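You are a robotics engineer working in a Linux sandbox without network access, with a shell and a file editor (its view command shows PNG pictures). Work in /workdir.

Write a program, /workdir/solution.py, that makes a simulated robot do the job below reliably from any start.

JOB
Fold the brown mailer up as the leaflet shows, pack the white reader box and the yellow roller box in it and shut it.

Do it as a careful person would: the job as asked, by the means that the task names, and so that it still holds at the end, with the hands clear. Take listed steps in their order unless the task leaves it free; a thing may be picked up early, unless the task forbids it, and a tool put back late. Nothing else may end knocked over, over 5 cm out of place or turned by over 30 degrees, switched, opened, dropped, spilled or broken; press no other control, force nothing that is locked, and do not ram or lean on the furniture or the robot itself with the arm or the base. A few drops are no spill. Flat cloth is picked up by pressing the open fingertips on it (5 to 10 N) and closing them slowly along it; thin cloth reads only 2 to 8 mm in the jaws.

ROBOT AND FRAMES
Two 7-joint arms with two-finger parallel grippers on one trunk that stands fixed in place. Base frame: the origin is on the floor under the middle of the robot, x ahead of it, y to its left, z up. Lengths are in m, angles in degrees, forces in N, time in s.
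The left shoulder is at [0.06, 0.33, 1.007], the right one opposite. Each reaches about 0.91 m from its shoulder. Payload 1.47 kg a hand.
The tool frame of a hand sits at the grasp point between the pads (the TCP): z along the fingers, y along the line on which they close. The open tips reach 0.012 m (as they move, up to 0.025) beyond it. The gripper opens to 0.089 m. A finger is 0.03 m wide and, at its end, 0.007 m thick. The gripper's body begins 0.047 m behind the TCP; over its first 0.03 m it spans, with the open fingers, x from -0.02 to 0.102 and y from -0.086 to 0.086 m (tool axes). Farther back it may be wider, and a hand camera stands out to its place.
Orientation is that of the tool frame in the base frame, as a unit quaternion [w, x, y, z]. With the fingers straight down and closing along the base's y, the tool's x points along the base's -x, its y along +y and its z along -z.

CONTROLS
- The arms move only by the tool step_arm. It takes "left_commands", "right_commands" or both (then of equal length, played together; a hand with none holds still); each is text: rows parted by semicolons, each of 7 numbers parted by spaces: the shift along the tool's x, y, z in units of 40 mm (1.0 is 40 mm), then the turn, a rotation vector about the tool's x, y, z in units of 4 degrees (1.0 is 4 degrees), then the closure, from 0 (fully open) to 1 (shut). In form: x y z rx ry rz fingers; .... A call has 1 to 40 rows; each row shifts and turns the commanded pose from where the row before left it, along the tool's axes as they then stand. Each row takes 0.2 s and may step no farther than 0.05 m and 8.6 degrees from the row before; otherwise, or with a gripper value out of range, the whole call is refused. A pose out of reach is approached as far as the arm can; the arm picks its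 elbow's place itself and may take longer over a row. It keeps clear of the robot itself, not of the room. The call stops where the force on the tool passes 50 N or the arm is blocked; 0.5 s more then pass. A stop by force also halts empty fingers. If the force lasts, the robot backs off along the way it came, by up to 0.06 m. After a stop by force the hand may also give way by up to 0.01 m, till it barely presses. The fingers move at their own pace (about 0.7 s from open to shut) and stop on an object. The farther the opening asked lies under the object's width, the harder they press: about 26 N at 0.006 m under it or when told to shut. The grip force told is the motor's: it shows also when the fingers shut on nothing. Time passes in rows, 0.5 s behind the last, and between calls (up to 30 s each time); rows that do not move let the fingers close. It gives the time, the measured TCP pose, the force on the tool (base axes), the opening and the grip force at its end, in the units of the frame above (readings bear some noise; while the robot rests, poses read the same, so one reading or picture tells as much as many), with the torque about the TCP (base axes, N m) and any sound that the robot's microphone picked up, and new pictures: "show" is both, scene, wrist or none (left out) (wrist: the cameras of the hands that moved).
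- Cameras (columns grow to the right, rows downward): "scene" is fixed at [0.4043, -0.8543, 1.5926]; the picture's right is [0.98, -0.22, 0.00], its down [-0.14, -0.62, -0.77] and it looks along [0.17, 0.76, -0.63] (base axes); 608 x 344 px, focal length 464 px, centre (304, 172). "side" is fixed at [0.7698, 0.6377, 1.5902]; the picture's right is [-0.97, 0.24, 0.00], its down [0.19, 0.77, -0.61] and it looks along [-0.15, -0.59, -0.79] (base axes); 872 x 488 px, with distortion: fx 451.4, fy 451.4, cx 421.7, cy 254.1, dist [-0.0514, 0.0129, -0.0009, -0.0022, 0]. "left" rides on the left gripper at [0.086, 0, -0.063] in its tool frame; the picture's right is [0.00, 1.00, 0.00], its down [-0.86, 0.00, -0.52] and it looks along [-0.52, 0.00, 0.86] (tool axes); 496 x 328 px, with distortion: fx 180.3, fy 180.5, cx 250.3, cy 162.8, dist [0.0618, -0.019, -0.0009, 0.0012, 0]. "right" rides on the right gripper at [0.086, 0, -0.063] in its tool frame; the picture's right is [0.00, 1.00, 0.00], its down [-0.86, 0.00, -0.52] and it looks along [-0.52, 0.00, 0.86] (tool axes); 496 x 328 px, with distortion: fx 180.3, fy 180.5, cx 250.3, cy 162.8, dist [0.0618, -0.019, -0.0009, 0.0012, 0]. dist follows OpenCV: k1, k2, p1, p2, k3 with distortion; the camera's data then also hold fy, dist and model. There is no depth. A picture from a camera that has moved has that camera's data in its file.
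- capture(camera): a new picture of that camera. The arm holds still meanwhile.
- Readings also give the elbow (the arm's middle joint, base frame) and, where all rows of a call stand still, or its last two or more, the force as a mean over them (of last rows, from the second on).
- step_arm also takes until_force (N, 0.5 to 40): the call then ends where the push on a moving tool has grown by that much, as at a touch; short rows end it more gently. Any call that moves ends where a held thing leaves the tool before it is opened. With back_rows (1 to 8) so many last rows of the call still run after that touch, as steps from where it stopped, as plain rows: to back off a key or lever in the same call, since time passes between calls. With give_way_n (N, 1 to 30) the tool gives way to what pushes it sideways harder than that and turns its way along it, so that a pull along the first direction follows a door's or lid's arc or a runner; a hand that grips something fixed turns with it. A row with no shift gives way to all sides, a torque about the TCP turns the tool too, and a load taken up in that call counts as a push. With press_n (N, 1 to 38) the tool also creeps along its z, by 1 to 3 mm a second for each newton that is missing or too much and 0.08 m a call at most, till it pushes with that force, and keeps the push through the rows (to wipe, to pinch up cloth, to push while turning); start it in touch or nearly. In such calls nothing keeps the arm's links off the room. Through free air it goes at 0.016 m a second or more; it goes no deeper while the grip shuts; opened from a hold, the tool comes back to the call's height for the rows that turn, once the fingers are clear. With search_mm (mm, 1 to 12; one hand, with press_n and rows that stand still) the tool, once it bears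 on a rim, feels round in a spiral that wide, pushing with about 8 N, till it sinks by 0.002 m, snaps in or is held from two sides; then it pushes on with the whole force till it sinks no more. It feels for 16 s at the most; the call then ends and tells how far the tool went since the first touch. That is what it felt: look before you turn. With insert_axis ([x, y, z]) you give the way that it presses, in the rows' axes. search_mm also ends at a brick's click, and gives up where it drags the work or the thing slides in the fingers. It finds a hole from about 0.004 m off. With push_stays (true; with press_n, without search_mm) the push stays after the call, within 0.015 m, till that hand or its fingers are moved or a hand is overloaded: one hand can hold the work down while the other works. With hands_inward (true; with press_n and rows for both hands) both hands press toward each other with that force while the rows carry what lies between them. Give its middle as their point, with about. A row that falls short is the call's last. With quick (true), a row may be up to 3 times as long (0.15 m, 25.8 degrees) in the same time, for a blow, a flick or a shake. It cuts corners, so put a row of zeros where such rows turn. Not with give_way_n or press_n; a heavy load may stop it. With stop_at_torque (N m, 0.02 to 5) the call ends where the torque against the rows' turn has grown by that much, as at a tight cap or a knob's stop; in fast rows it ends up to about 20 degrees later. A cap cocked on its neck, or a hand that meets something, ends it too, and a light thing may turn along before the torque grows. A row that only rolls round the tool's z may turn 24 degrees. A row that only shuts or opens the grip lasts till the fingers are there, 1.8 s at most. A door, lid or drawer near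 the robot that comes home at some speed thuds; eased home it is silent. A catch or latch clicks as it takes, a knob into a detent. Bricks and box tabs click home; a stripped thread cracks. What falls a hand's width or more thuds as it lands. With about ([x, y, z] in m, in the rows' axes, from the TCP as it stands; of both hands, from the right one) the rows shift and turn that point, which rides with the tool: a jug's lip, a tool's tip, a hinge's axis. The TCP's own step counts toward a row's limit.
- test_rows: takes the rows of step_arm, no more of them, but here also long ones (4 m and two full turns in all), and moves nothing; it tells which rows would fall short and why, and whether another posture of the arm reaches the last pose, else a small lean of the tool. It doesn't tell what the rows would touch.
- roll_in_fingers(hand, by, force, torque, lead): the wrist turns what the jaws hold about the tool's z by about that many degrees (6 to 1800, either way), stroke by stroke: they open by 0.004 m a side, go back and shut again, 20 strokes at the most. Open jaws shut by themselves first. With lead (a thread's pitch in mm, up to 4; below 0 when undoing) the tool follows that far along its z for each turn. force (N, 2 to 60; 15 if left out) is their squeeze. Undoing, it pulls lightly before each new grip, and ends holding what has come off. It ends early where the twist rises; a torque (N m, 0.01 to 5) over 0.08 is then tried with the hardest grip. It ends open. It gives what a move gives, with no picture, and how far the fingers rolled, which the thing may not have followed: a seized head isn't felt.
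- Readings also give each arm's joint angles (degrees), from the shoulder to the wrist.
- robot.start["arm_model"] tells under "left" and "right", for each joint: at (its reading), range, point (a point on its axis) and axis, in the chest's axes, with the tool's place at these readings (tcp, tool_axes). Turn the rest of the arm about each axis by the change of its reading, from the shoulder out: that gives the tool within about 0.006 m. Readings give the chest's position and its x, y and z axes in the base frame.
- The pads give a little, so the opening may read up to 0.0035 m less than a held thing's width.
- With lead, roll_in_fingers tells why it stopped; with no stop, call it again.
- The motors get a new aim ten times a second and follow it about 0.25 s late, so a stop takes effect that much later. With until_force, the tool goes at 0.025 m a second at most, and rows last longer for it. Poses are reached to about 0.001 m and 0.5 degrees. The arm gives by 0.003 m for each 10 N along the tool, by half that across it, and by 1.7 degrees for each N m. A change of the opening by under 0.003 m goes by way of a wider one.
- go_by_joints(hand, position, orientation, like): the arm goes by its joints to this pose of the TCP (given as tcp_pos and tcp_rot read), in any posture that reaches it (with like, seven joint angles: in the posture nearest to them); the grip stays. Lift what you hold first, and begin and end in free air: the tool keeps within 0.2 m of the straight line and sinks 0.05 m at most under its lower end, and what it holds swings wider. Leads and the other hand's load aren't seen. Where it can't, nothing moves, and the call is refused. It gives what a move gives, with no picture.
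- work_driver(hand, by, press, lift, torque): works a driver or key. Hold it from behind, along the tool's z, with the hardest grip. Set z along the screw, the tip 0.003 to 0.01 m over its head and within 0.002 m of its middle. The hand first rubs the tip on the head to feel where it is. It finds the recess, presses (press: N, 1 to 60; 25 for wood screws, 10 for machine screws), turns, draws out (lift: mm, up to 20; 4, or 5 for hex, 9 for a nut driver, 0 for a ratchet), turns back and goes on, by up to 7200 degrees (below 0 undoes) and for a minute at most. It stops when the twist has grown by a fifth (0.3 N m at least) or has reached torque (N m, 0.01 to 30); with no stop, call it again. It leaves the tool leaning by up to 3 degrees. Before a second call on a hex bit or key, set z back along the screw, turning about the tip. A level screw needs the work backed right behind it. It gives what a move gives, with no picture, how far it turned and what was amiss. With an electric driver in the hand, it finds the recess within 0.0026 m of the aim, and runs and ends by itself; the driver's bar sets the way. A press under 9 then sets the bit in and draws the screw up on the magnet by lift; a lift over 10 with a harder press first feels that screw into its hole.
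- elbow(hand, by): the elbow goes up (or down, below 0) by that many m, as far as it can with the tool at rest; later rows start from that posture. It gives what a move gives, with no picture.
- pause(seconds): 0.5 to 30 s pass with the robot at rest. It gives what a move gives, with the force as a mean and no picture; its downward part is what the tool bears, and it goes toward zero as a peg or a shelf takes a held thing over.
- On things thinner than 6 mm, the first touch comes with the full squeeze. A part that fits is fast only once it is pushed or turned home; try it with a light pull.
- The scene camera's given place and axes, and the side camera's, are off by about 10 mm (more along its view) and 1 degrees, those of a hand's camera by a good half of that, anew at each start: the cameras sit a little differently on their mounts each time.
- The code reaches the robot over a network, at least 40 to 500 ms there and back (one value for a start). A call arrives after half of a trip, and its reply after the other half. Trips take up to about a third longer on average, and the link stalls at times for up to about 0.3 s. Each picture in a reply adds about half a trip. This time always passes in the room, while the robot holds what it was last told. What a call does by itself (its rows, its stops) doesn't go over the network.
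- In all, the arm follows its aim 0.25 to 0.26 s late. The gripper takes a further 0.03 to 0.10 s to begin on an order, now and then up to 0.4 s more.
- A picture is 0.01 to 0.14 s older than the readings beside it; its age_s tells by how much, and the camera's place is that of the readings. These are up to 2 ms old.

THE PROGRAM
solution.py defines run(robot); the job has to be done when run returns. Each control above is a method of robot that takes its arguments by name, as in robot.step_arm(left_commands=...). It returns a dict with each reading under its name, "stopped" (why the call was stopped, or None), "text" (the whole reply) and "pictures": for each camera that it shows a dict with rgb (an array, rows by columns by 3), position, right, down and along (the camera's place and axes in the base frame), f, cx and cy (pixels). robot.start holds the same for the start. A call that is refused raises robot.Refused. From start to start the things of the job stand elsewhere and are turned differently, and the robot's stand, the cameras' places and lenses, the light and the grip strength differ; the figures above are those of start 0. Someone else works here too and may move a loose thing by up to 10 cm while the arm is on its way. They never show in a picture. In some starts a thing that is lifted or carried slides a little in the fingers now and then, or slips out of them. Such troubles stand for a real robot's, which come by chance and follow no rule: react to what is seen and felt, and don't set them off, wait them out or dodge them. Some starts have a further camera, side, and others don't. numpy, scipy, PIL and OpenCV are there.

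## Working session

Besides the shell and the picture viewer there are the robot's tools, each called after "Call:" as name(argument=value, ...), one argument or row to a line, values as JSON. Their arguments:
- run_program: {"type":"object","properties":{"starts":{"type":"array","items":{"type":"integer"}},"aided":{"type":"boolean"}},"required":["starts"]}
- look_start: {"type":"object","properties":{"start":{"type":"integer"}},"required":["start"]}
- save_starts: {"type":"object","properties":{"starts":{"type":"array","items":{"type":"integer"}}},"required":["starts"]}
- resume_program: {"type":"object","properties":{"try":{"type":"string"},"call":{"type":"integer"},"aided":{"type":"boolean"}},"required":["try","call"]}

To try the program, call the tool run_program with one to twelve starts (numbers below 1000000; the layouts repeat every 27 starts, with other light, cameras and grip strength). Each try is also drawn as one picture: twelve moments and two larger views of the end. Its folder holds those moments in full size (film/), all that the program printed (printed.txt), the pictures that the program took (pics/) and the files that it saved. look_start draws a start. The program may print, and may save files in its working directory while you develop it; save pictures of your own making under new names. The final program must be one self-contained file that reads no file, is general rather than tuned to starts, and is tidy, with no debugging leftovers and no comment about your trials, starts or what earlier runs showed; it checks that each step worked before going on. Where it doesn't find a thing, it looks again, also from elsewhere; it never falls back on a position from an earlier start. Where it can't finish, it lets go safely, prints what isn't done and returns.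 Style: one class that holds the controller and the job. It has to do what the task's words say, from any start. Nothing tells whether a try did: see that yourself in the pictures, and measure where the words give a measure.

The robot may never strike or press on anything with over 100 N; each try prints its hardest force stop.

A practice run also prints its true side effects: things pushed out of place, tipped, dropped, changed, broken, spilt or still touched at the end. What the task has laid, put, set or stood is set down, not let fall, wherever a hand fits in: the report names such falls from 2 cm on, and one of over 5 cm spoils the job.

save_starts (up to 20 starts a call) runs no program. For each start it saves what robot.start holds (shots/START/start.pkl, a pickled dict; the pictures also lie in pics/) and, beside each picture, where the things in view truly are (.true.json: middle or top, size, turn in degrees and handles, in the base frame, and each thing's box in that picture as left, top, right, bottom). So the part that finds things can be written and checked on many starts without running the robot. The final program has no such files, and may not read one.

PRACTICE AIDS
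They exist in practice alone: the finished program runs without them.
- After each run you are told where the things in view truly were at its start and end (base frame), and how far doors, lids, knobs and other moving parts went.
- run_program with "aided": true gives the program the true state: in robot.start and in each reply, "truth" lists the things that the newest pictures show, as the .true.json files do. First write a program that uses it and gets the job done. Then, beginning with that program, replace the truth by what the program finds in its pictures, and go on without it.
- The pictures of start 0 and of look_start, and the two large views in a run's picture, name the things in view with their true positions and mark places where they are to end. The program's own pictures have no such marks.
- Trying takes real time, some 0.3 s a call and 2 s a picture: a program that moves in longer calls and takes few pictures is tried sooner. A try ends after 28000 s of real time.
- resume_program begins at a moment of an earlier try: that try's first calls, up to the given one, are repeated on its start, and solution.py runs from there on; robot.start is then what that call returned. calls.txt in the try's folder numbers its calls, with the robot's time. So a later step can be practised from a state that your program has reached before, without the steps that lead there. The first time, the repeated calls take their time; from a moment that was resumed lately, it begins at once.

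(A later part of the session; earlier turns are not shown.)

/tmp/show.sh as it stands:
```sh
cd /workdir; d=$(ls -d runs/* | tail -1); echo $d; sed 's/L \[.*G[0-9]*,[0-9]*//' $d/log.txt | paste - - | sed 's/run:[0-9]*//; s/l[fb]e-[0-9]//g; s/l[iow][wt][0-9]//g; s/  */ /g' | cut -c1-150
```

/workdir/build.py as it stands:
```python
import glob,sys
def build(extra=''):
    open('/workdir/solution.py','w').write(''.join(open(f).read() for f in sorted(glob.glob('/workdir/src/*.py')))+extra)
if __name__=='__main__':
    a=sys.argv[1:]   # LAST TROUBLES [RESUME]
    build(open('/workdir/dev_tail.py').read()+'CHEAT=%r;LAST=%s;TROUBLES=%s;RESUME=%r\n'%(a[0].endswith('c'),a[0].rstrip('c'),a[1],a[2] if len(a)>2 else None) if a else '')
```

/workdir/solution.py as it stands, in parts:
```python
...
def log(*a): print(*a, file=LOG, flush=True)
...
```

Call:
resume_program(
  try="097_start3012",
  call=77,
  aided=true,
)

```text
start 3012: the program ran to its end; ended at 147 s after 2 calls; force stops 0; side effects: spares left inner is still touched; picture: runs/116_start3012/film.png
truly, at the start (base frame, m): brown mailer middle [0.482, 0.138, 0.741], turned -88.0 degrees; white reader box middle [0.618, -0.132, 0.749], turned -2.0 degrees; brown mailer inside top [0.486, 0.138, 0.743], turned -88.0 degrees; yellow roller box middle [0.704, 0.342, 0.749], turned -111.0 degrees; brown mailer right inner wall middle [0.49, -0.058, 0.741], turned to 0.0 degrees (shut 90.0, open 0.0); brown mailer right wall top middle [0.489, -0.025, 0.741], turned to 0.0 degrees (shut 90.0, open 0.0); brown mailer right outer wall middle [0.487, 0.009, 0.741], turned to -0.0 degrees (shut 90.0, open 0.0); brown mailer right front ear middle [0.401, 0.015, 0.741], turned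 to -0.0 degrees (shut 90.0, open 0.0); blue battery middle [0.489, -0.214, 0.749], turned -124.0 degrees; brown mailer right back ear middle [0.573, 0.022, 0.741], turned to 0.0 degrees (shut 90.0, open 0.0); green display box middle [0.381, -0.211, 0.749], turned -63.0 degrees; brown mailer left front ear middle [0.391, 0.254, 0.741], turned to -0.0 degrees (shut 90.0, open 0.0); brown mailer left outer wall middle [0.476, 0.267, 0.741], turned to -0.0 degrees (shut 90.0, open 0.0); brown mailer left wall top middle [0.475, 0.301, 0.741], turned to 0.0 degrees (shut 90.0, open 0.0); brown mailer left inner wall middle [0.473, 0.334, 0.741], turned to 0.0 degrees (shut 90.0, open 0.0); brown mailer front wall middle [0.395, 0.134, 0.741], turned to 0.0 degrees (shut 90.0, open 0.0)
truly, at the end (base frame, m): brown mailer middle [0.44, 0.073, 0.742], turned -91.0 degrees; white reader box middle [0.618, -0.132, 0.749], turned -2.0 degrees; brown mailer inside top [0.444, 0.073, 0.743], turned -91.0 degrees; yellow roller box middle [0.704, 0.342, 0.749], turned -111.0 degrees; brown mailer left inner wall middle [0.444, 0.269, 0.741], turned to 0.1 degrees (shut 90.0, open 0.0); brown mailer left wall top middle [0.443, 0.236, 0.741], turned to -0.2 degrees (shut 90.0, open 0.0); brown mailer left outer wall middle [0.442, 0.202, 0.742], turned to -0.0 degrees (shut 90.0, open 0.0); brown mailer left front ear middle [0.376, 0.194, 0.769], turned to -0.6 degrees (shut 90.0, open 0.0); brown mailer left back ear middle [0.511, 0.192, 0.768], turned to -1.0 degrees (shut 90.0, open 0.0); brown mailer right lid wing middle [0.54, -0.038, 0.849], turned to 0.2 degrees (shut 90.0, open 0.0); red keypad box middle [0.375, 0.412, 0.749], turned -101.0 degrees; spare printer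 module middle [0.486, 0.434, 0.756], turned -91.0 degrees; brown mailer left lid wing middle [0.544, 0.181, 0.849], turned to 0.7 degrees (shut 90.0, open 0.0); brown mailer right back ear middle [0.506, -0.048, 0.768], turned to -1.0 degrees (shut 90.0, open 0.0); blue battery middle [0.489, -0.214, 0.749], turned -124.0 degrees; brown mailer tuck flap middle [0.573, 0.071, 0.924], turned to -0.0 degrees (shut 90.0, open 0.0)
truly, parts that move: brown mailer right inner wall turns from 90 (shut) to 0 (open) degrees: 0 at the start, 0 to 0 on the way, 0 at the end; brown mailer right wall top turns from 90 (shut) to 0 (open) degrees: 0 at the start, 0 to 0 on the way, 0 at the end; brown mailer right outer wall turns from 90 (shut) to 0 (open) degrees: -0 at the start, -0 to -0 on the way, 0 at the end; brown mailer right front ear turns from 90 (shut) to 0 (open) degrees: -0 at the start, -0.6 to -0 on the way, -0.6 at the end; brown mailer right back ear turns from 90 (shut) to 0 (open) degrees: 0 at the start, -2.8 to 0.1 on the way, -1 at the end; brown mailer left front ear turns from 90 (shut) to 0 (open) degrees: -0 at the start, -0.6 to -0 on the way, -0.6 at the end; brown mailer left outer wall turns from 90 (shut) to 0 (open) degrees: -0 at the start, -0 to -0 on the way, -0 at the end; brown mailer left wall top turns from 90 (shut) to 0 (open) degrees: 0 at the start, -0.2 to 0 on the way, -0.2 at the end
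```

```bash
bash /tmp/show.sh
```

```text
runs/116_start3012
31	 141.4 fold_back_wall:1084 R [60.7 19. 39.7] 0 F[-0.6 3. 7.8] rbe-3 bw138 lid2 llw1 rfe-1
[1.5, 0.2, 137.9]	 146.5 fold_back_wall:1084 R [201.1 133.8 168. ] 0 F[0.3 1.4 0.2] llw1 rbe-1
[1.5, 0.2, 137.9]	
```

```bash
cd /workdir; python - <<'E'
import glob,re,collections
C=collections.defaultdict(list)
for f in sorted(glob.glob('runs/0[5-9]*/log.txt')):
    st=None; m=collections.defaultdict(int)
    for l in open(f):
        if l.startswith('== STAGE'): st=int(l.split()[2])
        elif st is not None and 'LOOK' not in l:
            for k,v in re.findall(r' (rwt|lwt|riw|liw|lid|rlw|llw)(-?\d+)',l):
                ok={'rwt':st in(6,7,8),'riw':st in(6,7,8),'lwt':st in(6,7,8,9),'liw':st in(6,7,8,9),'lid':2<=st<=15,'rlw':st<=13,'llw':st<=14}[k]
                if ok: m[k,st]=max(m[k,st],abs(int(v)))
    for k,v in m.items(): C[k].append((v,f[5:18]))
for k in sorted(C):
    v=sorted(C[k]); 
    if v[-1][0]>=6: print(k,len(v),'median',v[len(v)//2][0],v[-3:])
E
python build.py; wc -l solution.py; awk 'length>120' solution.py; python -m pyflakes solution.py 2>&1 | head; diff /tmp/sol_097.py solution.py
```

```text
('liw', 6) 73 median 7 [(8, '082_start3007'), (8, '082_start3011'), (8, '094_start3003')]
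('liw', 8) 78 median 1 [(1, '094_start3008'), (1, '094_start3010'), (8, '061_start53/l')]
('liw', 9) 75 median 1 [(1, '094_start3010'), (7, '053_start20/l'), (7, '060_start34/l')]
('lwt', 6) 73 median 8 [(9, '082_start3011'), (9, '094_start3003'), (9, '094_start3005')]
('lwt', 8) 78 median 1 [(1, '094_start3008'), (1, '094_start3010'), (9, '061_start53/l')]
('lwt', 9) 75 median 1 [(1, '094_start3010'), (8, '053_start20/l'), (8, '060_start34/l')]
('riw', 7) 73 median 7 [(8, '082_start3005'), (8, '082_start3006'), (8, '082_start3010')]
('rlw', 13) 63 median 16 [(18, '067_start1004'), (18, '076_start2028'), (18, '078_start2049')]
('rwt', 7) 73 median 8 [(9, '082_start3005'), (9, '082_start3010'), (9, '094_start3008')]
1699 solution.py
python3.13: No module named pyflakes
1061,1062c1061
<         """Pin the left side flap, reach under the raised lid and bend the back wall far over with it."""
<         low, high = sideways((0.77, 0, 0.64), (-1, 0, 0)), sideways((0.88, 0.15, 0.45), (-0.3, 0, 1))
---
>         """Pin the left side flap, reach under the raised lid and bend the back wall far over with it.
1064,1067c1063,1066
<         def behind(angle, radius, u, axes):
<             out, height = swung(angle, radius)
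<             return self.at(touching((u, WALL_V + out, height), (0, -sind(angle), cosd(angle)), axes)
<                            + CARD / 2 * np.array([0, -sind(angle), cosd(angle)]), axes)
---
>         The lid's own crease bears little, so the finger slides toward it as soon as the hand fits behind the wing."""
>         low, high = sideways((0.77, 0, 0.64), (-1, 0, 0)), sideways((0.88, 0.15, 0.45), (-0.3, 0, 1))
>         turns = (((18, 42), high), ((42, 70), sideways((0.76, 0.52, 0.39), (-0.7, 0.8, 0.35))),
>                  ((90, 135), downward(180, 28, 45)))
1069,1071c1068,1074
<         def over(angle):
<             axes = blend(high, downward(180, 28, 45), np.interp(angle, [95, 135], [0, 1]))
<             return behind(angle, np.interp(angle, [75, 95, 115, 135, 145], [180, 150, 100, 60, 52]), 62, axes)
---
>         def behind(angle):
>             axes, push = low, np.array([0, -sind(angle), cosd(angle)])
>             for span, later in turns:
>                 axes = blend(axes, later, np.interp(angle, span, (0, 1)))
>             out, height = swung(angle, np.interp(angle, [45, 70, 95, 135, 145], [182, 122, 98, 60, 52]))
>             point = np.interp(angle, [55, 75], [66, 62]), WALL_V + out, height
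>             return self.at(touching(point, push, axes) + CARD / 2 * push, axes)
1082,1085c1085,1086
<                      [behind(angle, 182, 66, blend(low, high, min((angle - 18) / 24, 1)))
<                       for angle in range(25, 66, 10)]
<                      + [over(angle) for angle in (*range(75, 136, 10), 140, 145, 149)],
<                      [over(angle) for angle in range(145, 64, -10)] + [self.at((200, 130, 170), high)])
---
>                      [behind(angle) for angle in (*range(25, 146, 5), 149)],
>                      [behind(angle) for angle in range(145, 54, -10)] + [self.at((200, 130, 170), high)])
```

```bash
cd /workdir; cp solution.py /tmp/sol_117.py; cp -r src /tmp/src_117; grep -c "truth\|pickle\|open(" solution.py
```

```text
0
```

Call:
run_program(
  starts=[3024,3025,3026,3027,3028,3029,3030,3031,3032,3033,3034,3035],
)

```text
start 3024: the program ran to its end; ended at 713 s after 347 calls; force stops 0; side effects: none; picture: runs/117_start3024/film.png
truly, at the start (base frame, m): brown mailer middle [0.553, 0.097, 0.742], turned -75.0 degrees; white reader box middle [0.653, -0.307, 0.749], turned 39.0 degrees; brown mailer inside top [0.557, 0.098, 0.743], turned -75.0 degrees; yellow roller box middle [0.806, 0.376, 0.749], turned -85.0 degrees; brown mailer right front ear middle [0.5, -0.041, 0.742], turned to -0.0 degrees (shut 90.0, open 0.0); green display box middle [0.471, -0.212, 0.749], turned -115.0 degrees; brown mailer right wall top middle [0.594, -0.06, 0.742], turned to -0.0 degrees (shut 90.0, open 0.0); brown mailer right inner wall middle [0.603, -0.093, 0.742], turned to -0.0 degrees (shut 90.0, open 0.0); brown mailer right outer wall middle [0.586, -0.028, 0.742], turned to 0.0 degrees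 (shut 90.0, open 0.0); brown mailer front wall middle [0.469, 0.075, 0.742], turned to -0.0 degrees (shut 90.0, open 0.0); blue battery middle [0.655, -0.137, 0.749], turned -87.0 degrees; brown mailer right back ear middle [0.666, 0.003, 0.742], turned to -0.0 degrees (shut 90.0, open 0.0); brown mailer left front ear middle [0.439, 0.191, 0.742], turned to -0.0 degrees (shut 90.0, open 0.0); brown mailer left inner wall middle [0.503, 0.287, 0.742], turned to -0.0 degrees (shut 90.0, open 0.0); brown mailer left wall top middle [0.511, 0.255, 0.742], turned to -0.0 degrees (shut 90.0, open 0.0); brown mailer left outer wall middle [0.52, 0.222, 0.742], turned to 0.0 degrees (shut 90.0, open 0.0)
truly, at the end (base frame, m): brown mailer middle [0.47, 0.092, 0.741], turned -95.0 degrees; white reader box middle [0.469, 0.066, 0.752], turned -4.0 degrees; brown mailer inside top [0.474, 0.092, 0.743], turned -95.0 degrees; yellow roller box middle [0.471, 0.12, 0.752], turned 177.0 degrees; brown mailer right wall top middle [0.462, -0.003, 0.803], turned to 82.3 degrees (shut 90.0, open 0.0); brown mailer left wall top middle [0.478, 0.187, 0.803], turned to 83.1 degrees (shut 90.0, open 0.0); brown mailer right outer wall middle [0.462, -0.006, 0.772], turned to 89.6 degrees (shut 90.0, open 0.0); brown mailer right lid wing middle [0.464, 0.005, 0.778], turned to 89.0 degrees (shut 90.0, open 0.0); brown mailer right inner wall middle [0.463, 0.001, 0.773], turned to 97.0 degrees (shut 90.0, open 0.0); brown mailer right front ear middle [0.431, 0.0, 0.771], turned to 89.5 degrees (shut 90.0, open 0.0); brown mailer left front ear middle [0.446, 0.19, 0.771], turned to 89.5 degrees (shut 90.0, open 0.0); brown mailer right back ear middle [0.493, -0.005, 0.77],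 turned to 89.5 degrees (shut 90.0, open 0.0); brown mailer left outer wall middle [0.478, 0.19, 0.772], turned to 89.6 degrees (shut 90.0, open 0.0); brown mailer left lid wing middle [0.478, 0.179, 0.778], turned to 89.0 degrees (shut 90.0, open 0.0); brown mailer left inner wall middle [0.478, 0.183, 0.773], turned to 96.1 degrees (shut 90.0, open 0.0); brown mailer left back ear middle [0.509, 0.184, 0.77], turned to 89.5 degrees (shut 90.0, open 0.0)
truly, parts that move: brown mailer right front ear turns from 90 (shut) to 0 (open) degrees: -0 at the start, -12.7 to 147.1 on the way, 89.5 at the end; brown mailer right wall top turns from 90 (shut) to 0 (open) degrees: -0 at the start, -0 to 99.1 on the way, 82.3 at the end; brown mailer right inner wall turns from 90 (shut) to 0 (open) degrees: -0 at the start, -0 to 109.4 on the way, 97 at the end; brown mailer right outer wall turns from 90 (shut) to 0 (open) degrees: 0 at the start, 0 to 91.3 on the way, 89.6 at the end; brown mailer front wall turns from 90 (shut) to 0 (open) degrees: -0 at the start, -1.7 to 142.1 on the way, 89 at the end; brown mailer right back ear turns from 90 (shut) to 0 (open) degrees: -0 at the start, -4.1 to 149.9 on the way, 89.5 at the end; brown mailer left front ear turns from 90 (shut) to 0 (open) degrees: -0 at the start, -12.7 to 148 on the way, 89.5 at the end; brown mailer left inner wall turns from 90 (shut) to 0 (open) degrees: -0 at the start, -0 to 108.2 on the way, 96.1 at the end
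The mailer is folded, packed and shut.

start 3025: the program ran to its end; ended at 794 s after 368 calls; force stops 0; side effects: none; picture: runs/117_start3025/film.png
truly, at the start (base frame, m): brown mailer middle [0.382, -0.059, 0.741], turned -111.0 degrees; white reader box middle [0.61, -0.215, 0.752], turned 88.0 degrees; brown mailer inside top [0.385, -0.061, 0.743], turned -111.0 degrees; yellow roller box middle [0.493, 0.211, 0.749], turned 64.0 degrees; spare printer module middle [0.341, 0.176, 0.756], turned -90.0 degrees; brown mailer left inner wall middle [0.453, 0.123, 0.741], turned to -0.0 degrees (shut 90.0, open 0.0); brown mailer left wall top middle [0.441, 0.092, 0.741], turned to -0.0 degrees (shut 90.0, open 0.0); brown mailer left outer wall middle [0.429, 0.061, 0.741], turned to -0.0 degrees (shut 90.0, open 0.0); brown mailer left front ear middle [0.346, 0.084, 0.741], turned to -0.0 degrees (shut 90.0, open 0.0); red keypad box middle [0.33, 0.313, 0.749], turned -130.0 degrees; brown mailer left back ear middle [0.505, 0.021, 0.741], turned to 0.0 degrees (shut 90.0, open 0.0); brown mailer right back ear middle [0.418, -0.202, 0.741], turned to 0.0 degrees (shut 90.0, open 0.0); brown mailer right lid wing middle [0.503, -0.224, 0.741], turned to 0.0 degrees (shut 90.0, open 0.0); brown mailer right outer wall middle [0.335, -0.179, 0.741], turned to 0.0 degrees (shut 90.0, open 0.0); brown mailer right wall top middle [0.322, -0.211, 0.741], turned to -0.0 degrees (shut 90.0, open 0.0); brown mailer back wall middle [0.463, -0.091, 0.741], turned to -0.0 degrees (shut 90.0, open 0.0)
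truly, at the end (base frame, m): brown mailer middle [0.41, -0.042, 0.741], turned -94.0 degrees; white reader box middle [0.41, -0.07, 0.752], turned -4.0 degrees; brown mailer inside top [0.414, -0.042, 0.743], turned -94.0 degrees; yellow roller box middle [0.414, -0.017, 0.752], turned -4.0 degrees; brown mailer right wall top middle [0.403, -0.137, 0.803], turned to 82.6 degrees (shut 90.0, open 0.0); brown mailer left wall top middle [0.416, 0.053, 0.803], turned to 82.3 degrees (shut 90.0, open 0.0); brown mailer right outer wall middle [0.403, -0.14, 0.772], turned to 89.6 degrees (shut 90.0, open 0.0); brown mailer right lid wing middle [0.405, -0.129, 0.778], turned to 89.0 degrees (shut 90.0, open 0.0); spare printer module middle [0.33, 0.176, 0.756], turned -91.0 degrees; brown mailer right inner wall middle [0.404, -0.133, 0.773], turned to 96.6 degrees (shut 90.0, open 0.0); brown mailer right front ear middle [0.371, -0.134, 0.771], turned to 89.5 degrees (shut 90.0, open 0.0); brown mailer left front ear middle [0.384, 0.055, 0.771], turned to 89.5 degrees (shut 90.0, open 0.0); brown mailer left outer wall middle [0.416, 0.057, 0.772], turned to 89.6 degrees (shut 90.0, open 0.0); brown mailer left lid wing middle [0.416, 0.046, 0.778], turned to 89.0 degrees (shut 90.0, open 0.0); brown mailer left inner wall middle [0.416, 0.05, 0.773], turned to 96.9 degrees (shut 90.0, open 0.0); brown mailer right back ear middle [0.434, -0.139, 0.77], turned to 89.5 degrees (shut 90.0, open 0.0)
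truly, parts that move: brown mailer left inner wall turns from 90 (shut) to 0 (open) degrees: -0 at the start, -0 to 108.9 on the way, 96.9 at the end; brown mailer left wall top turns from 90 (shut) to 0 (open) degrees: -0 at the start, -0.2 to 98.9 on the way, 82.3 at the end; brown mailer left outer wall turns from 90 (shut) to 0 (open) degrees: -0 at the start, -0.9 to 91.4 on the way, 89.6 at the end; brown mailer left front ear turns from 90 (shut) to 0 (open) degrees: -0 at the start, -17.3 to 147.1 on the way, 89.5 at the end; brown mailer left back ear turns from 90 (shut) to 0 (open) degrees: 0 at the start, -4.1 to 148.9 on the way, 89.5 at the end; brown mailer right back ear turns from 90 (shut) to 0 (open) degrees: 0 at the start, -4.1 to 149.4 on the way, 89.5 at the end; brown mailer right lid wing turns from 90 (shut) to 0 (open) degrees: 0 at the start, -12.1 to 159.7 on the way, 89 at the end; brown mailer right outer wall turns from 90 (shut) to 0 (open) degrees: 0 at the start, 0 to 90.8 on the way, 89.6 at the end
The mailer is folded, packed and shut.

start 3026: the program ran to its end; ended at 609 s after 336 calls; force stops 0; side effects: none; picture: runs/117_start3026/film.png
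truly, at the start (base frame, m): brown mailer middle [0.509, -0.014, 0.741], turned -93.0 degrees; white reader box middle [0.779, -0.224, 0.749], turned 12.0 degrees; brown mailer inside top [0.513, -0.014, 0.743], turned -93.0 degrees; yellow roller box middle [0.747, 0.332, 0.749], turned -137.0 degrees; cover sheet middle [0.61, 0.62, 0.776], turned 0.0 degrees; sheet rest middle [0.61, 0.62, 0.757], turned 0.0 degrees; short divider middle [0.45, 0.92, 0.756], turned -90.0 degrees; red keypad box middle [0.47, 0.306, 0.749], turned -119.0 degrees; short divider middle [0.48, 0.92, 0.756], turned -90.0 degrees; short divider middle [0.51, 0.92, 0.756], turned -90.0 degrees; divider rack middle [0.495, 0.92, 0.746], turned -90.0 degrees; green display box middle [0.485, -0.333, 0.749], turned -99.0 degrees
truly, at the end (base frame, m): brown mailer middle [0.477, -0.018, 0.741], turned -91.0 degrees; white reader box middle [0.479, -0.052, 0.752], turned 0.0 degrees; brown mailer inside top [0.481, -0.018, 0.743], turned -91.0 degrees; yellow roller box middle [0.479, 0.003, 0.752], turned 179.0 degrees; brown mailer right wall top middle [0.476, -0.113, 0.803], turned to 82.4 degrees (shut 90.0, open 0.0); brown mailer left wall top middle [0.478, 0.077, 0.803], turned to 82.1 degrees (shut 90.0, open 0.0); brown mailer right outer wall middle [0.476, -0.117, 0.772], turned to 89.6 degrees (shut 90.0, open 0.0); brown mailer right lid wing middle [0.476, -0.106, 0.778], turned to 89.0 degrees (shut 90.0, open 0.0); brown mailer right front ear middle [0.444, -0.113, 0.771], turned to 89.5 degrees (shut 90.0, open 0.0); brown mailer right inner wall middle [0.476, -0.11, 0.773], turned to 96.9 degrees (shut 90.0, open 0.0); brown mailer left outer wall middle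 [0.478, 0.08, 0.772], turned to 89.6 degrees (shut 90.0, open 0.0); brown mailer left lid wing middle [0.479, 0.069, 0.778], turned to 89.0 degrees (shut 90.0, open 0.0); brown mailer left front ear middle [0.446, 0.077, 0.771], turned to 89.5 degrees (shut 90.0, open 0.0); brown mailer left inner wall middle [0.478, 0.073, 0.773], turned to 97.2 degrees (shut 90.0, open 0.0); brown mailer right back ear middle [0.507, -0.114, 0.77], turned to 89.5 degrees (shut 90.0, open 0.0); brown mailer left back ear middle [0.509, 0.076, 0.77], turned to 89.5 degrees (shut 90.0, open 0.0)
truly, parts that move: brown mailer right wall top turns from 90 (shut) to 0 (open) degrees: 0 at the start, 0 to 99.3 on the way, 82.4 at the end; brown mailer right outer wall turns from 90 (shut) to 0 (open) degrees: -0 at the start, -0 to 90.6 on the way, 89.6 at the end; brown mailer right inner wall turns from 90 (shut) to 0 (open) degrees: 0 at the start, 0 to 109.7 on the way, 96.9 at the end; brown mailer right front ear turns from 90 (shut) to 0 (open) degrees: -0 at the start, -17.7 to 146.3 on the way, 89.5 at the end; brown mailer right back ear turns from 90 (shut) to 0 (open) degrees: 0 at the start, -4.7 to 147.8 on the way, 89.5 at the end; brown mailer front wall turns from 90 (shut) to 0 (open) degrees: 0 at the start, -0.2 to 143.8 on the way, 89.1 at the end; brown mailer back wall turns from 90 (shut) to 0 (open) degrees: -0 at the start, -0 to 139.7 on the way, 91.2 at the end; brown mailer right lid wing turns from 90 (shut) to 0 (open) degrees: 0 at the start, -16.1 to 159.5 on the way, 89 at the end
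The mailer is folded, packed and shut.

start 3027: the program ran to its end; ended at 805 s after 343 calls; force stops 0; side effects: none; picture: runs/117_start3027/film.png
truly, at the start (base frame, m): brown mailer middle [0.461, -0.008, 0.741], turned -109.0 degrees; white reader box middle [0.656, -0.273, 0.749], turned 163.0 degrees; brown mailer inside top [0.465, -0.009, 0.743], turned -109.0 degrees; yellow roller box middle [0.631, 0.191, 0.749], turned 133.0 degrees; brown mailer left front ear middle [0.42, 0.134, 0.741], turned to -0.0 degrees (shut 90.0, open 0.0); brown mailer left wall top middle [0.515, 0.146, 0.741], turned to 0.0 degrees (shut 90.0, open 0.0); brown mailer left inner wall middle [0.526, 0.177, 0.741], turned to 0.0 degrees (shut 90.0, open 0.0); brown mailer left outer wall middle [0.503, 0.114, 0.741], turned to -0.0 degrees (shut 90.0, open 0.0); red keypad box middle [0.452, 0.357, 0.749], turned -69.0 degrees; brown mailer front wall middle [0.379, 0.021, 0.741], turned to 0.0 degrees (shut 90.0, open 0.0); brown mailer left back ear middle [0.581, 0.077, 0.741], turned to 0.0 degrees (shut 90.0, open 0.0); spare printer module middle [0.553, 0.352, 0.756], turned -99.0 degrees; brown mailer back wall middle [0.543, -0.037, 0.741], turned to -0.0 degrees (shut 90.0, open 0.0); brown mailer left lid wing middle [0.66, 0.038, 0.741], turned to 0.0 degrees (shut 90.0, open 0.0); brown mailer right front ear middle [0.34, -0.093, 0.741], turned to -0.0 degrees (shut 90.0, open 0.0); brown mailer right outer wall middle [0.418, -0.13, 0.741], turned to -0.0 degrees (shut 90.0, open 0.0)
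truly, at the end (base frame, m): brown mailer middle [0.443, -0.004, 0.741], turned -93.0 degrees; white reader box middle [0.444, -0.037, 0.752], turned 178.0 degrees; brown mailer inside top [0.447, -0.004, 0.743], turned -93.0 degrees; yellow roller box middle [0.444, 0.018, 0.752], turned 177.0 degrees; brown mailer right wall top middle [0.439, -0.099, 0.803], turned to 82.3 degrees (shut 90.0, open 0.0); brown mailer left wall top middle [0.447, 0.091, 0.803], turned to 82.9 degrees (shut 90.0, open 0.0); brown mailer right outer wall middle [0.438, -0.102, 0.772], turned to 89.6 degrees (shut 90.0, open 0.0); brown mailer right lid wing middle [0.439, -0.091, 0.778], turned to 89.0 degrees (shut 90.0, open 0.0); brown mailer right front ear middle [0.407, -0.097, 0.771], turned to 89.5 degrees (shut 90.0, open 0.0); brown mailer right inner wall middle [0.439, -0.095, 0.773], turned to 96.9 degrees (shut 90.0, open 0.0); brown mailer left front ear middle [0.415, 0.093, 0.771], turned to 89.5 degrees (shut 90.0, open 0.0); brown mailer left outer wall middle [0.447, 0.095, 0.772], turned to 89.6 degrees (shut 90.0, open 0.0); brown mailer left lid wing middle [0.447, 0.084, 0.778], turned to 89.0 degrees (shut 90.0, open 0.0); brown mailer left inner wall middle [0.447, 0.088, 0.773], turned to 96.4 degrees (shut 90.0, open 0.0); brown mailer right back ear middle [0.469, -0.1, 0.77], turned to 89.5 degrees (shut 90.0, open 0.0); brown mailer left back ear middle [0.478, 0.09, 0.77], turned to 89.5 degrees (shut 90.0, open 0.0)
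truly, parts that move: brown mailer left front ear turns from 90 (shut) to 0 (open) degrees: -0 at the start, -14.9 to 146.5 on the way, 89.5 at the end; brown mailer left wall top turns from 90 (shut) to 0 (open) degrees: 0 at the start, -0.2 to 99 on the way, 82.9 at the end; brown mailer left inner wall turns from 90 (shut) to 0 (open) degrees: 0 at the start, 0 to 109.2 on the way, 96.4 at the end; brown mailer left outer wall turns from 90 (shut) to 0 (open) degrees: -0 at the start, -0.1 to 91.1 on the way, 89.6 at the end; brown mailer front wall turns from 90 (shut) to 0 (open) degrees: 0 at the start, -0.1 to 143 on the way, 89.1 at the end; brown mailer left back ear turns from 90 (shut) to 0 (open) degrees: 0 at the start, -4.6 to 148.5 on the way, 89.5 at the end; brown mailer back wall turns from 90 (shut) to 0 (open) degrees: -0 at the start, -0.1 to 139.5 on the way, 91.2 at the end; brown mailer left lid wing turns from 90 (shut) to 0 (open) degrees: 0 at the start, 0 to 155.7 on the way, 89 at the end
The mailer is folded, packed and shut.

start 3028: the program ran to its end; ended at 666 s after 354 calls; force stops 0; side effects: none; picture: runs/117_start3028/film.png
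truly, at the start (base frame, m): brown mailer middle [0.514, 0.111, 0.741], turned -93.0 degrees; white reader box middle [0.703, -0.194, 0.749], turned 62.0 degrees; brown mailer inside top [0.518, 0.11, 0.743], turned -93.0 degrees; yellow roller box middle [0.736, 0.317, 0.749], turned 137.0 degrees; cover sheet middle [0.56, 0.67, 0.776], turned 0.0 degrees; sheet rest middle [0.56, 0.67, 0.757], turned 0.0 degrees; red keypad box middle [0.503, 0.412, 0.749], turned -91.0 degrees; blue battery middle [0.538, -0.269, 0.749], turned -64.0 degrees; short divider middle [0.4, 0.97, 0.756], turned -90.0 degrees; short divider middle [0.43, 0.97, 0.756], turned -90.0 degrees; green display box middle [0.405, -0.256, 0.749], turned -71.0 degrees
truly, at the end (base frame, m): brown mailer middle [0.483, 0.069, 0.741], turned -92.0 degrees; white reader box middle [0.703, -0.194, 0.749], turned 62.0 degrees; brown mailer inside top [0.487, 0.069, 0.743], turned -92.0 degrees; yellow roller box middle [0.736, 0.317, 0.749], turned 137.0 degrees; brown mailer left inner wall middle [0.49, 0.245, 0.801], turned to 1.2 degrees (shut 90.0, open 0.0); brown mailer right inner wall middle [0.477, -0.077, 0.783], turned to 51.7 degrees (shut 90.0, open 0.0); brown mailer left wall top middle [0.489, 0.219, 0.78], turned to 1.2 degrees (shut 90.0, open 0.0); brown mailer right lid wing middle [0.586, -0.045, 0.846], turned to 0.1 degrees (shut 90.0, open 0.0); brown mailer left lid wing middle [0.594, 0.174, 0.846], turned to 0.6 degrees (shut 90.0, open 0.0); brown mailer left front ear middle [0.445, 0.172, 0.777], turned to 75.1 degrees (shut 90.0, open 0.0); brown mailer right front ear middle [0.436, -0.031, 0.777], turned to 73.6 degrees (shut 90.0, open 0.0); brown mailer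 right wall top middle [0.476, -0.091, 0.754], turned to 59.7 degrees (shut 90.0, open 0.0); brown mailer left outer wall middle [0.488, 0.192, 0.76], turned to 36.6 degrees (shut 90.0, open 0.0); brown mailer right back ear middle [0.526, -0.035, 0.778], turned to 73.8 degrees (shut 90.0, open 0.0); brown mailer left back ear middle [0.534, 0.167, 0.778], turned to 78.5 degrees (shut 90.0, open 0.0); brown mailer right outer wall middle [0.478, -0.06, 0.746], turned to 8.6 degrees (shut 90.0, open 0.0)
truly, parts that move: brown mailer right inner wall turns from 90 (shut) to 0 (open) degrees: 0 at the start, -14.7 to 110.8 on the way, 51.7 at the end; brown mailer right wall top turns from 90 (shut) to 0 (open) degrees: 0 at the start, 0 to 145.2 on the way, 59.7 at the end; brown mailer right outer wall turns from 90 (shut) to 0 (open) degrees: -0 at the start, -3.9 to 90.9 on the way, 8.6 at the end; brown mailer right front ear turns from 90 (shut) to 0 (open) degrees: -0 at the start, -15.1 to 145.3 on the way, 73.6 at the end; brown mailer right back ear turns from 90 (shut) to 0 (open) degrees: 0 at the start, -3.7 to 148.3 on the way, 73.8 at the end; brown mailer right lid wing turns from 90 (shut) to 0 (open) degrees: 0 at the start, 0 to 0.2 on the way, 0.1 at the end; brown mailer front wall turns from 90 (shut) to 0 (open) degrees: 0 at the start, 0 to 143.1 on the way, 72.6 at the end; brown mailer left front ear turns from 90 (shut) to 0 (open) degrees: -0 at the start, -15.1 to 147.5 on the way, 75.1 at the end
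Trying to roll in the right wall: the right wall has sprung open
Trying to roll in the right wall: the right ears do not come down
Trying to roll in the right wall: the right wall is not rolled in
Trying to roll in the right wall: the right ears do not come down
Not done: roll in the right wall, roll in the left wall, pack the white reader box, pack the yellow roller box, fold the tuck flap, fold the right wing, fold the left wing, shut the lid

start 3029: the program ran to its end; ended at 693 s after 345 calls; force stops 0; side effects: none; picture: runs/117_start3029/film.png
truly, at the start (base frame, m): brown mailer middle [0.505, 0.07, 0.742], turned 132.0 degrees; white reader box middle [0.675, -0.211, 0.749], turned -83.0 degrees; brown mailer inside top [0.502, 0.068, 0.743], turned 132.0 degrees; yellow roller box middle [0.659, 0.252, 0.749], turned 127.0 degrees; green display box middle [0.48, -0.214, 0.749], turned -115.0 degrees; brown mailer left lid wing middle [0.448, -0.127, 0.742], turned to -0.0 degrees (shut 90.0, open 0.0); brown mailer left back ear middle [0.52, -0.076, 0.742], turned to -0.0 degrees (shut 90.0, open 0.0); blue battery middle [0.485, -0.307, 0.749], turned -76.0 degrees; red keypad box middle [0.399, 0.324, 0.749], turned -106.0 degrees; brown mailer right inner wall middle [0.374, 0.217, 0.742], turned to -0.0 degrees (shut 90.0, open 0.0); brown mailer right wall top middle [0.396, 0.192, 0.742], turned to -0.0 degrees (shut 90.0, open 0.0); brown mailer lid middle [0.376, -0.044, 0.742], turned to 0.0 degrees (shut 90.0, open 0.0); brown mailer right front ear middle [0.489, 0.217, 0.742], turned to -0.0 degrees (shut 90.0, open 0.0); brown mailer right outer wall middle [0.419, 0.167, 0.742], turned to -0.0 degrees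 (shut 90.0, open 0.0); brown mailer tuck flap middle [0.315, -0.099, 0.741], turned to 0.0 degrees (shut 90.0, open 0.0); brown mailer left wall top middle [0.613, -0.052, 0.742], turned to -0.0 degrees (shut 90.0, open 0.0)
truly, at the end (base frame, m): brown mailer middle [0.437, 0.073, 0.741], turned -106.0 degrees; white reader box middle [0.43, 0.045, 0.752], turned -16.0 degrees; brown mailer inside top [0.441, 0.072, 0.743], turned -106.0 degrees; yellow roller box middle [0.45, 0.097, 0.752], turned 165.0 degrees; brown mailer right wall top middle [0.411, -0.019, 0.803], turned to 82.4 degrees (shut 90.0, open 0.0); brown mailer left wall top middle [0.463, 0.164, 0.803], turned to 80.8 degrees (shut 90.0, open 0.0); brown mailer right outer wall middle [0.41, -0.022, 0.772], turned to 89.6 degrees (shut 90.0, open 0.0); brown mailer right lid wing middle [0.414, -0.011, 0.778], turned to 89.0 degrees (shut 90.0, open 0.0); brown mailer right back ear middle [0.441, -0.027, 0.77], turned to 89.5 degrees (shut 90.0, open 0.0); brown mailer right inner wall middle [0.412, -0.015, 0.773], turned to 96.9 degrees (shut 90.0, open 0.0); brown mailer left front ear middle [0.432, 0.173, 0.771], turned to 89.5 degrees (shut 90.0, open 0.0); brown mailer right front ear middle [0.38, -0.01, 0.771], turned to 89.5 degrees (shut 90.0, open 0.0); red keypad box middle [0.398, 0.325, 0.749], turned -108.0 degrees; brown mailer left lid wing middle [0.461, 0.157, 0.778], turned to 89.0 degrees (shut 90.0, open 0.0); brown mailer left outer wall middle [0.464, 0.168, 0.772], turned to 89.6 degrees (shut 90.0, open 0.0); brown mailer left inner wall middle [0.462, 0.161, 0.774], turned to 98.5 degrees (shut 90.0, open 0.0)
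truly, parts that move: brown mailer left lid wing turns from 90 (shut) to 0 (open) degrees: -0 at the start, -0 to 155.6 on the way, 89 at the end; brown mailer left back ear turns from 90 (shut) to 0 (open) degrees: -0 at the start, -4.1 to 147.8 on the way, 89.5 at the end; brown mailer right inner wall turns from 90 (shut) to 0 (open) degrees: -0 at the start, -0 to 109.4 on the way, 96.9 at the end; brown mailer right wall top turns from 90 (shut) to 0 (open) degrees: -0 at the start, -0 to 97.8 on the way, 82.4 at the end; brown mailer lid turns from 90 (shut) to 0 (open) degrees: 0 at the start, -4.4 to 91.2 on the way, 91.1 at the end; brown mailer right front ear turns from 90 (shut) to 0 (open) degrees: -0 at the start, -11.9 to 144 on the way, 89.5 at the end; brown mailer right outer wall turns from 90 (shut) to 0 (open) degrees: -0 at the start, -0 to 90.7 on the way, 89.6 at the end; brown mailer tuck flap turns from 90 (shut) to 0 (open) degrees: 0 at the start, -3.7 to 120.9 on the way, 88.4 at the end
The mailer is folded, packed and shut.

start 3030: the program ran to its end; ended at 761 s after 335 calls; force stops 0; side effects: none; picture: runs/117_start3030/film.png
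truly, at the start (base frame, m): brown mailer middle [0.41, 0.093, 0.741], turned -71.0 degrees; white reader box middle [0.678, -0.098, 0.749], turned -18.0 degrees; brown mailer inside top [0.414, 0.094, 0.743], turned -71.0 degrees; yellow roller box middle [0.63, 0.405, 0.749], turned -57.0 degrees; brown mailer left back ear middle [0.453, 0.234, 0.741], turned to 0.0 degrees (shut 90.0, open 0.0); brown mailer left lid wing middle [0.539, 0.252, 0.741], turned to 0.0 degrees (shut 90.0, open 0.0); red keypad box middle [0.427, 0.408, 0.749], turned -116.0 degrees; brown mailer left wall top middle [0.358, 0.247, 0.741], turned to 0.0 degrees (shut 90.0, open 0.0); spare printer module middle [0.53, 0.42, 0.756], turned -56.0 degrees; brown mailer left inner wall middle [0.347, 0.279, 0.741], turned to 0.0 degrees (shut 90.0, open 0.0); brown mailer left outer wall middle [0.369, 0.215, 0.741], turned to -0.0 degrees (shut 90.0, open 0.0); brown mailer back wall middle [0.493, 0.121, 0.741], turned to -0.0 degrees (shut 90.0, open 0.0); brown mailer lid middle [0.573, 0.148, 0.741], turned to -0.0 degrees (shut 90.0, open 0.0); brown mailer left front ear middle [0.29, 0.179, 0.741], turned to -0.0 degrees (shut 90.0, open 0.0); brown mailer tuck flap middle [0.651, 0.175, 0.741], turned to -0.0 degrees (shut 90.0, open 0.0); brown mailer front wall middle [0.328, 0.065, 0.741], turned to 0.0 degrees (shut 90.0, open 0.0)
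truly, at the end (base frame, m): brown mailer middle [0.431, 0.065, 0.741], turned -93.0 degrees; white reader box middle [0.432, 0.034, 0.752], turned -3.0 degrees; brown mailer inside top [0.435, 0.065, 0.743], turned -93.0 degrees; yellow roller box middle [0.434, 0.089, 0.752], turned -3.0 degrees; brown mailer right wall top middle [0.426, -0.03, 0.803], turned to 83.4 degrees (shut 90.0, open 0.0); brown mailer left wall top middle [0.437, 0.16, 0.803], turned to 82.8 degrees (shut 90.0, open 0.0); brown mailer right outer wall middle [0.426, -0.033, 0.772], turned to 89.6 degrees (shut 90.0, open 0.0); brown mailer right lid wing middle [0.427, -0.022, 0.778], turned to 89.0 degrees (shut 90.0, open 0.0); brown mailer right inner wall middle [0.427, -0.026, 0.773], turned to 95.9 degrees (shut 90.0, open 0.0); brown mailer left front ear middle [0.405, 0.162, 0.771], turned to 89.5 degrees (shut 90.0, open 0.0); brown mailer left outer wall middle [0.437, 0.164, 0.772], turned to 89.6 degrees (shut 90.0, open 0.0); brown mailer left lid wing middle [0.437, 0.153, 0.778], turned to 89.0 degrees (shut 90.0, open 0.0); brown mailer left inner wall middle [0.436, 0.157, 0.773], turned to 96.5 degrees (shut 90.0, open 0.0); brown mailer left back ear middle [0.467, 0.159, 0.77], turned to 89.5 degrees (shut 90.0, open 0.0); brown mailer lid middle [0.432, 0.065, 0.8], turned to 91.1 degrees (shut 90.0, open 0.0); red keypad box middle [0.427, 0.408, 0.749], turned -116.0 degrees
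truly, parts that move: brown mailer left back ear turns from 90 (shut) to 0 (open) degrees: 0 at the start, -4.6 to 148.1 on the way, 89.5 at the end; brown mailer left lid wing turns from 90 (shut) to 0 (open) degrees: 0 at the start, 0 to 156.6 on the way, 89 at the end; brown mailer left wall top turns from 90 (shut) to 0 (open) degrees: 0 at the start, -0.1 to 99.1 on the way, 82.8 at the end; brown mailer left inner wall turns from 90 (shut) to 0 (open) degrees: 0 at the start, 0 to 109.5 on the way, 96.5 at the end; brown mailer left outer wall turns from 90 (shut) to 0 (open) degrees: -0 at the start, -0 to 90.5 on the way, 89.6 at the end; brown mailer back wall turns from 90 (shut) to 0 (open) degrees: -0 at the start, -0 to 139.5 on the way, 91.2 at the end; brown mailer lid turns from 90 (shut) to 0 (open) degrees: -0 at the start, -4.3 to 91.2 on the way, 91.1 at the end; brown mailer left front ear turns from 90 (shut) to 0 (open) degrees: -0 at the start, -14 to 147.4 on the way, 89.5 at the end
The mailer is folded, packed and shut.

start 3031: the program ran to its end; ended at 654 s after 334 calls; force stops 0; side effects: none; picture: runs/117_start3031/film.png
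truly, at the start (base frame, m): brown mailer middle [0.493, -0.002, 0.741], turned -129.0 degrees; white reader box middle [0.644, -0.285, 0.749], turned 55.0 degrees; brown mailer inside top [0.496, -0.005, 0.743], turned -129.0 degrees; yellow roller box middle [0.726, 0.296, 0.749], turned 117.0 degrees; brown mailer right inner wall middle [0.369, -0.154, 0.741], turned to 0.0 degrees (shut 90.0, open 0.0); brown mailer right wall top middle [0.39, -0.128, 0.741], turned to 0.0 degrees (shut 90.0, open 0.0); brown mailer right back ear middle [0.483, -0.15, 0.741], turned to 0.0 degrees (shut 90.0, open 0.0); cover sheet middle [0.56, 0.57, 0.776], turned 0.0 degrees; brown mailer right outer wall middle [0.411, -0.102, 0.741], turned to -0.0 degrees (shut 90.0, open 0.0); brown mailer right lid wing middle [0.557, -0.197, 0.741], turned to 0.0 degrees (shut 90.0, open 0.0); sheet rest middle [0.56, 0.57, 0.757], turned 0.0 degrees; brown mailer right front ear middle [0.351, -0.041, 0.741], turned to -0.0 degrees (shut 90.0, open 0.0); green display box middle [0.488, -0.354, 0.749], turned -81.0 degrees; brown mailer back wall middle [0.561, -0.058, 0.741], turned to -0.0 degrees (shut 90.0, open 0.0); short divider middle [0.4, 0.87, 0.756], turned -90.0 degrees; brown mailer lid middle [0.627, -0.112, 0.741], turned to -0.0 degrees (shut 90.0, open 0.0)
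truly, at the end (base frame, m): brown mailer middle [0.489, -0.013, 0.741], turned -93.0 degrees; white reader box middle [0.489, -0.043, 0.752], turned -3.0 degrees; brown mailer inside top [0.493, -0.014, 0.743], turned -93.0 degrees; yellow roller box middle [0.493, 0.01, 0.752], turned 177.0 degrees; brown mailer right wall top middle [0.483, -0.109, 0.803], turned to 82.2 degrees (shut 90.0, open 0.0); brown mailer left wall top middle [0.494, 0.082, 0.803], turned to 81.7 degrees (shut 90.0, open 0.0); brown mailer right outer wall middle [0.483, -0.112, 0.772], turned to 89.6 degrees (shut 90.0, open 0.0); brown mailer right lid wing middle [0.484, -0.101, 0.778], turned to 89.0 degrees (shut 90.0, open 0.0); brown mailer right front ear middle [0.451, -0.107, 0.771], turned to 89.5 degrees (shut 90.0, open 0.0); brown mailer right inner wall middle [0.484, -0.105, 0.773], turned to 97.0 degrees (shut 90.0, open 0.0); brown mailer left front ear middle [0.462, 0.083, 0.771], turned to 89.5 degrees (shut 90.0, open 0.0); brown mailer left outer wall middle [0.495, 0.085, 0.772], turned to 89.6 degrees (shut 90.0, open 0.0); brown mailer left lid wing middle [0.495, 0.074, 0.778], turned to 89.0 degrees (shut 90.0, open 0.0); brown mailer left inner wall middle [0.494, 0.078, 0.773], turned to 97.5 degrees (shut 90.0, open 0.0); brown mailer right back ear middle [0.514, -0.11, 0.77], turned to 89.5 degrees (shut 90.0, open 0.0); red keypad box middle [0.397, 0.209, 0.749], turned -91.0 degrees
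truly, parts that move: brown mailer right inner wall turns from 90 (shut) to 0 (open) degrees: 0 at the start, 0 to 109.7 on the way, 97 at the end; brown mailer right wall top turns from 90 (shut) to 0 (open) degrees: 0 at the start, 0 to 98.9 on the way, 82.2 at the end; brown mailer right back ear turns from 90 (shut) to 0 (open) degrees: 0 at the start, -4.8 to 146.7 on the way, 89.5 at the end; brown mailer right outer wall turns from 90 (shut) to 0 (open) degrees: -0 at the start, -0 to 90.6 on the way, 89.6 at the end; brown mailer right lid wing turns from 90 (shut) to 0 (open) degrees: 0 at the start, -16.6 to 157.6 on the way, 89 at the end; brown mailer right front ear turns from 90 (shut) to 0 (open) degrees: -0 at the start, -14.5 to 145.7 on the way, 89.5 at the end; brown mailer back wall turns from 90 (shut) to 0 (open) degrees: -0 at the start, -0 to 139.7 on the way, 91.2 at the end; brown mailer lid turns from 90 (shut) to 0 (open) degrees: -0 at the start, -4.7 to 91.2 on the way, 91.1 at the end
The mailer is folded, packed and shut.

start 3032: the program ran to its end; ended at 815 s after 415 calls; force stops 1, the hardest at 50 N; side effects: none; picture: runs/117_start3032/film.png
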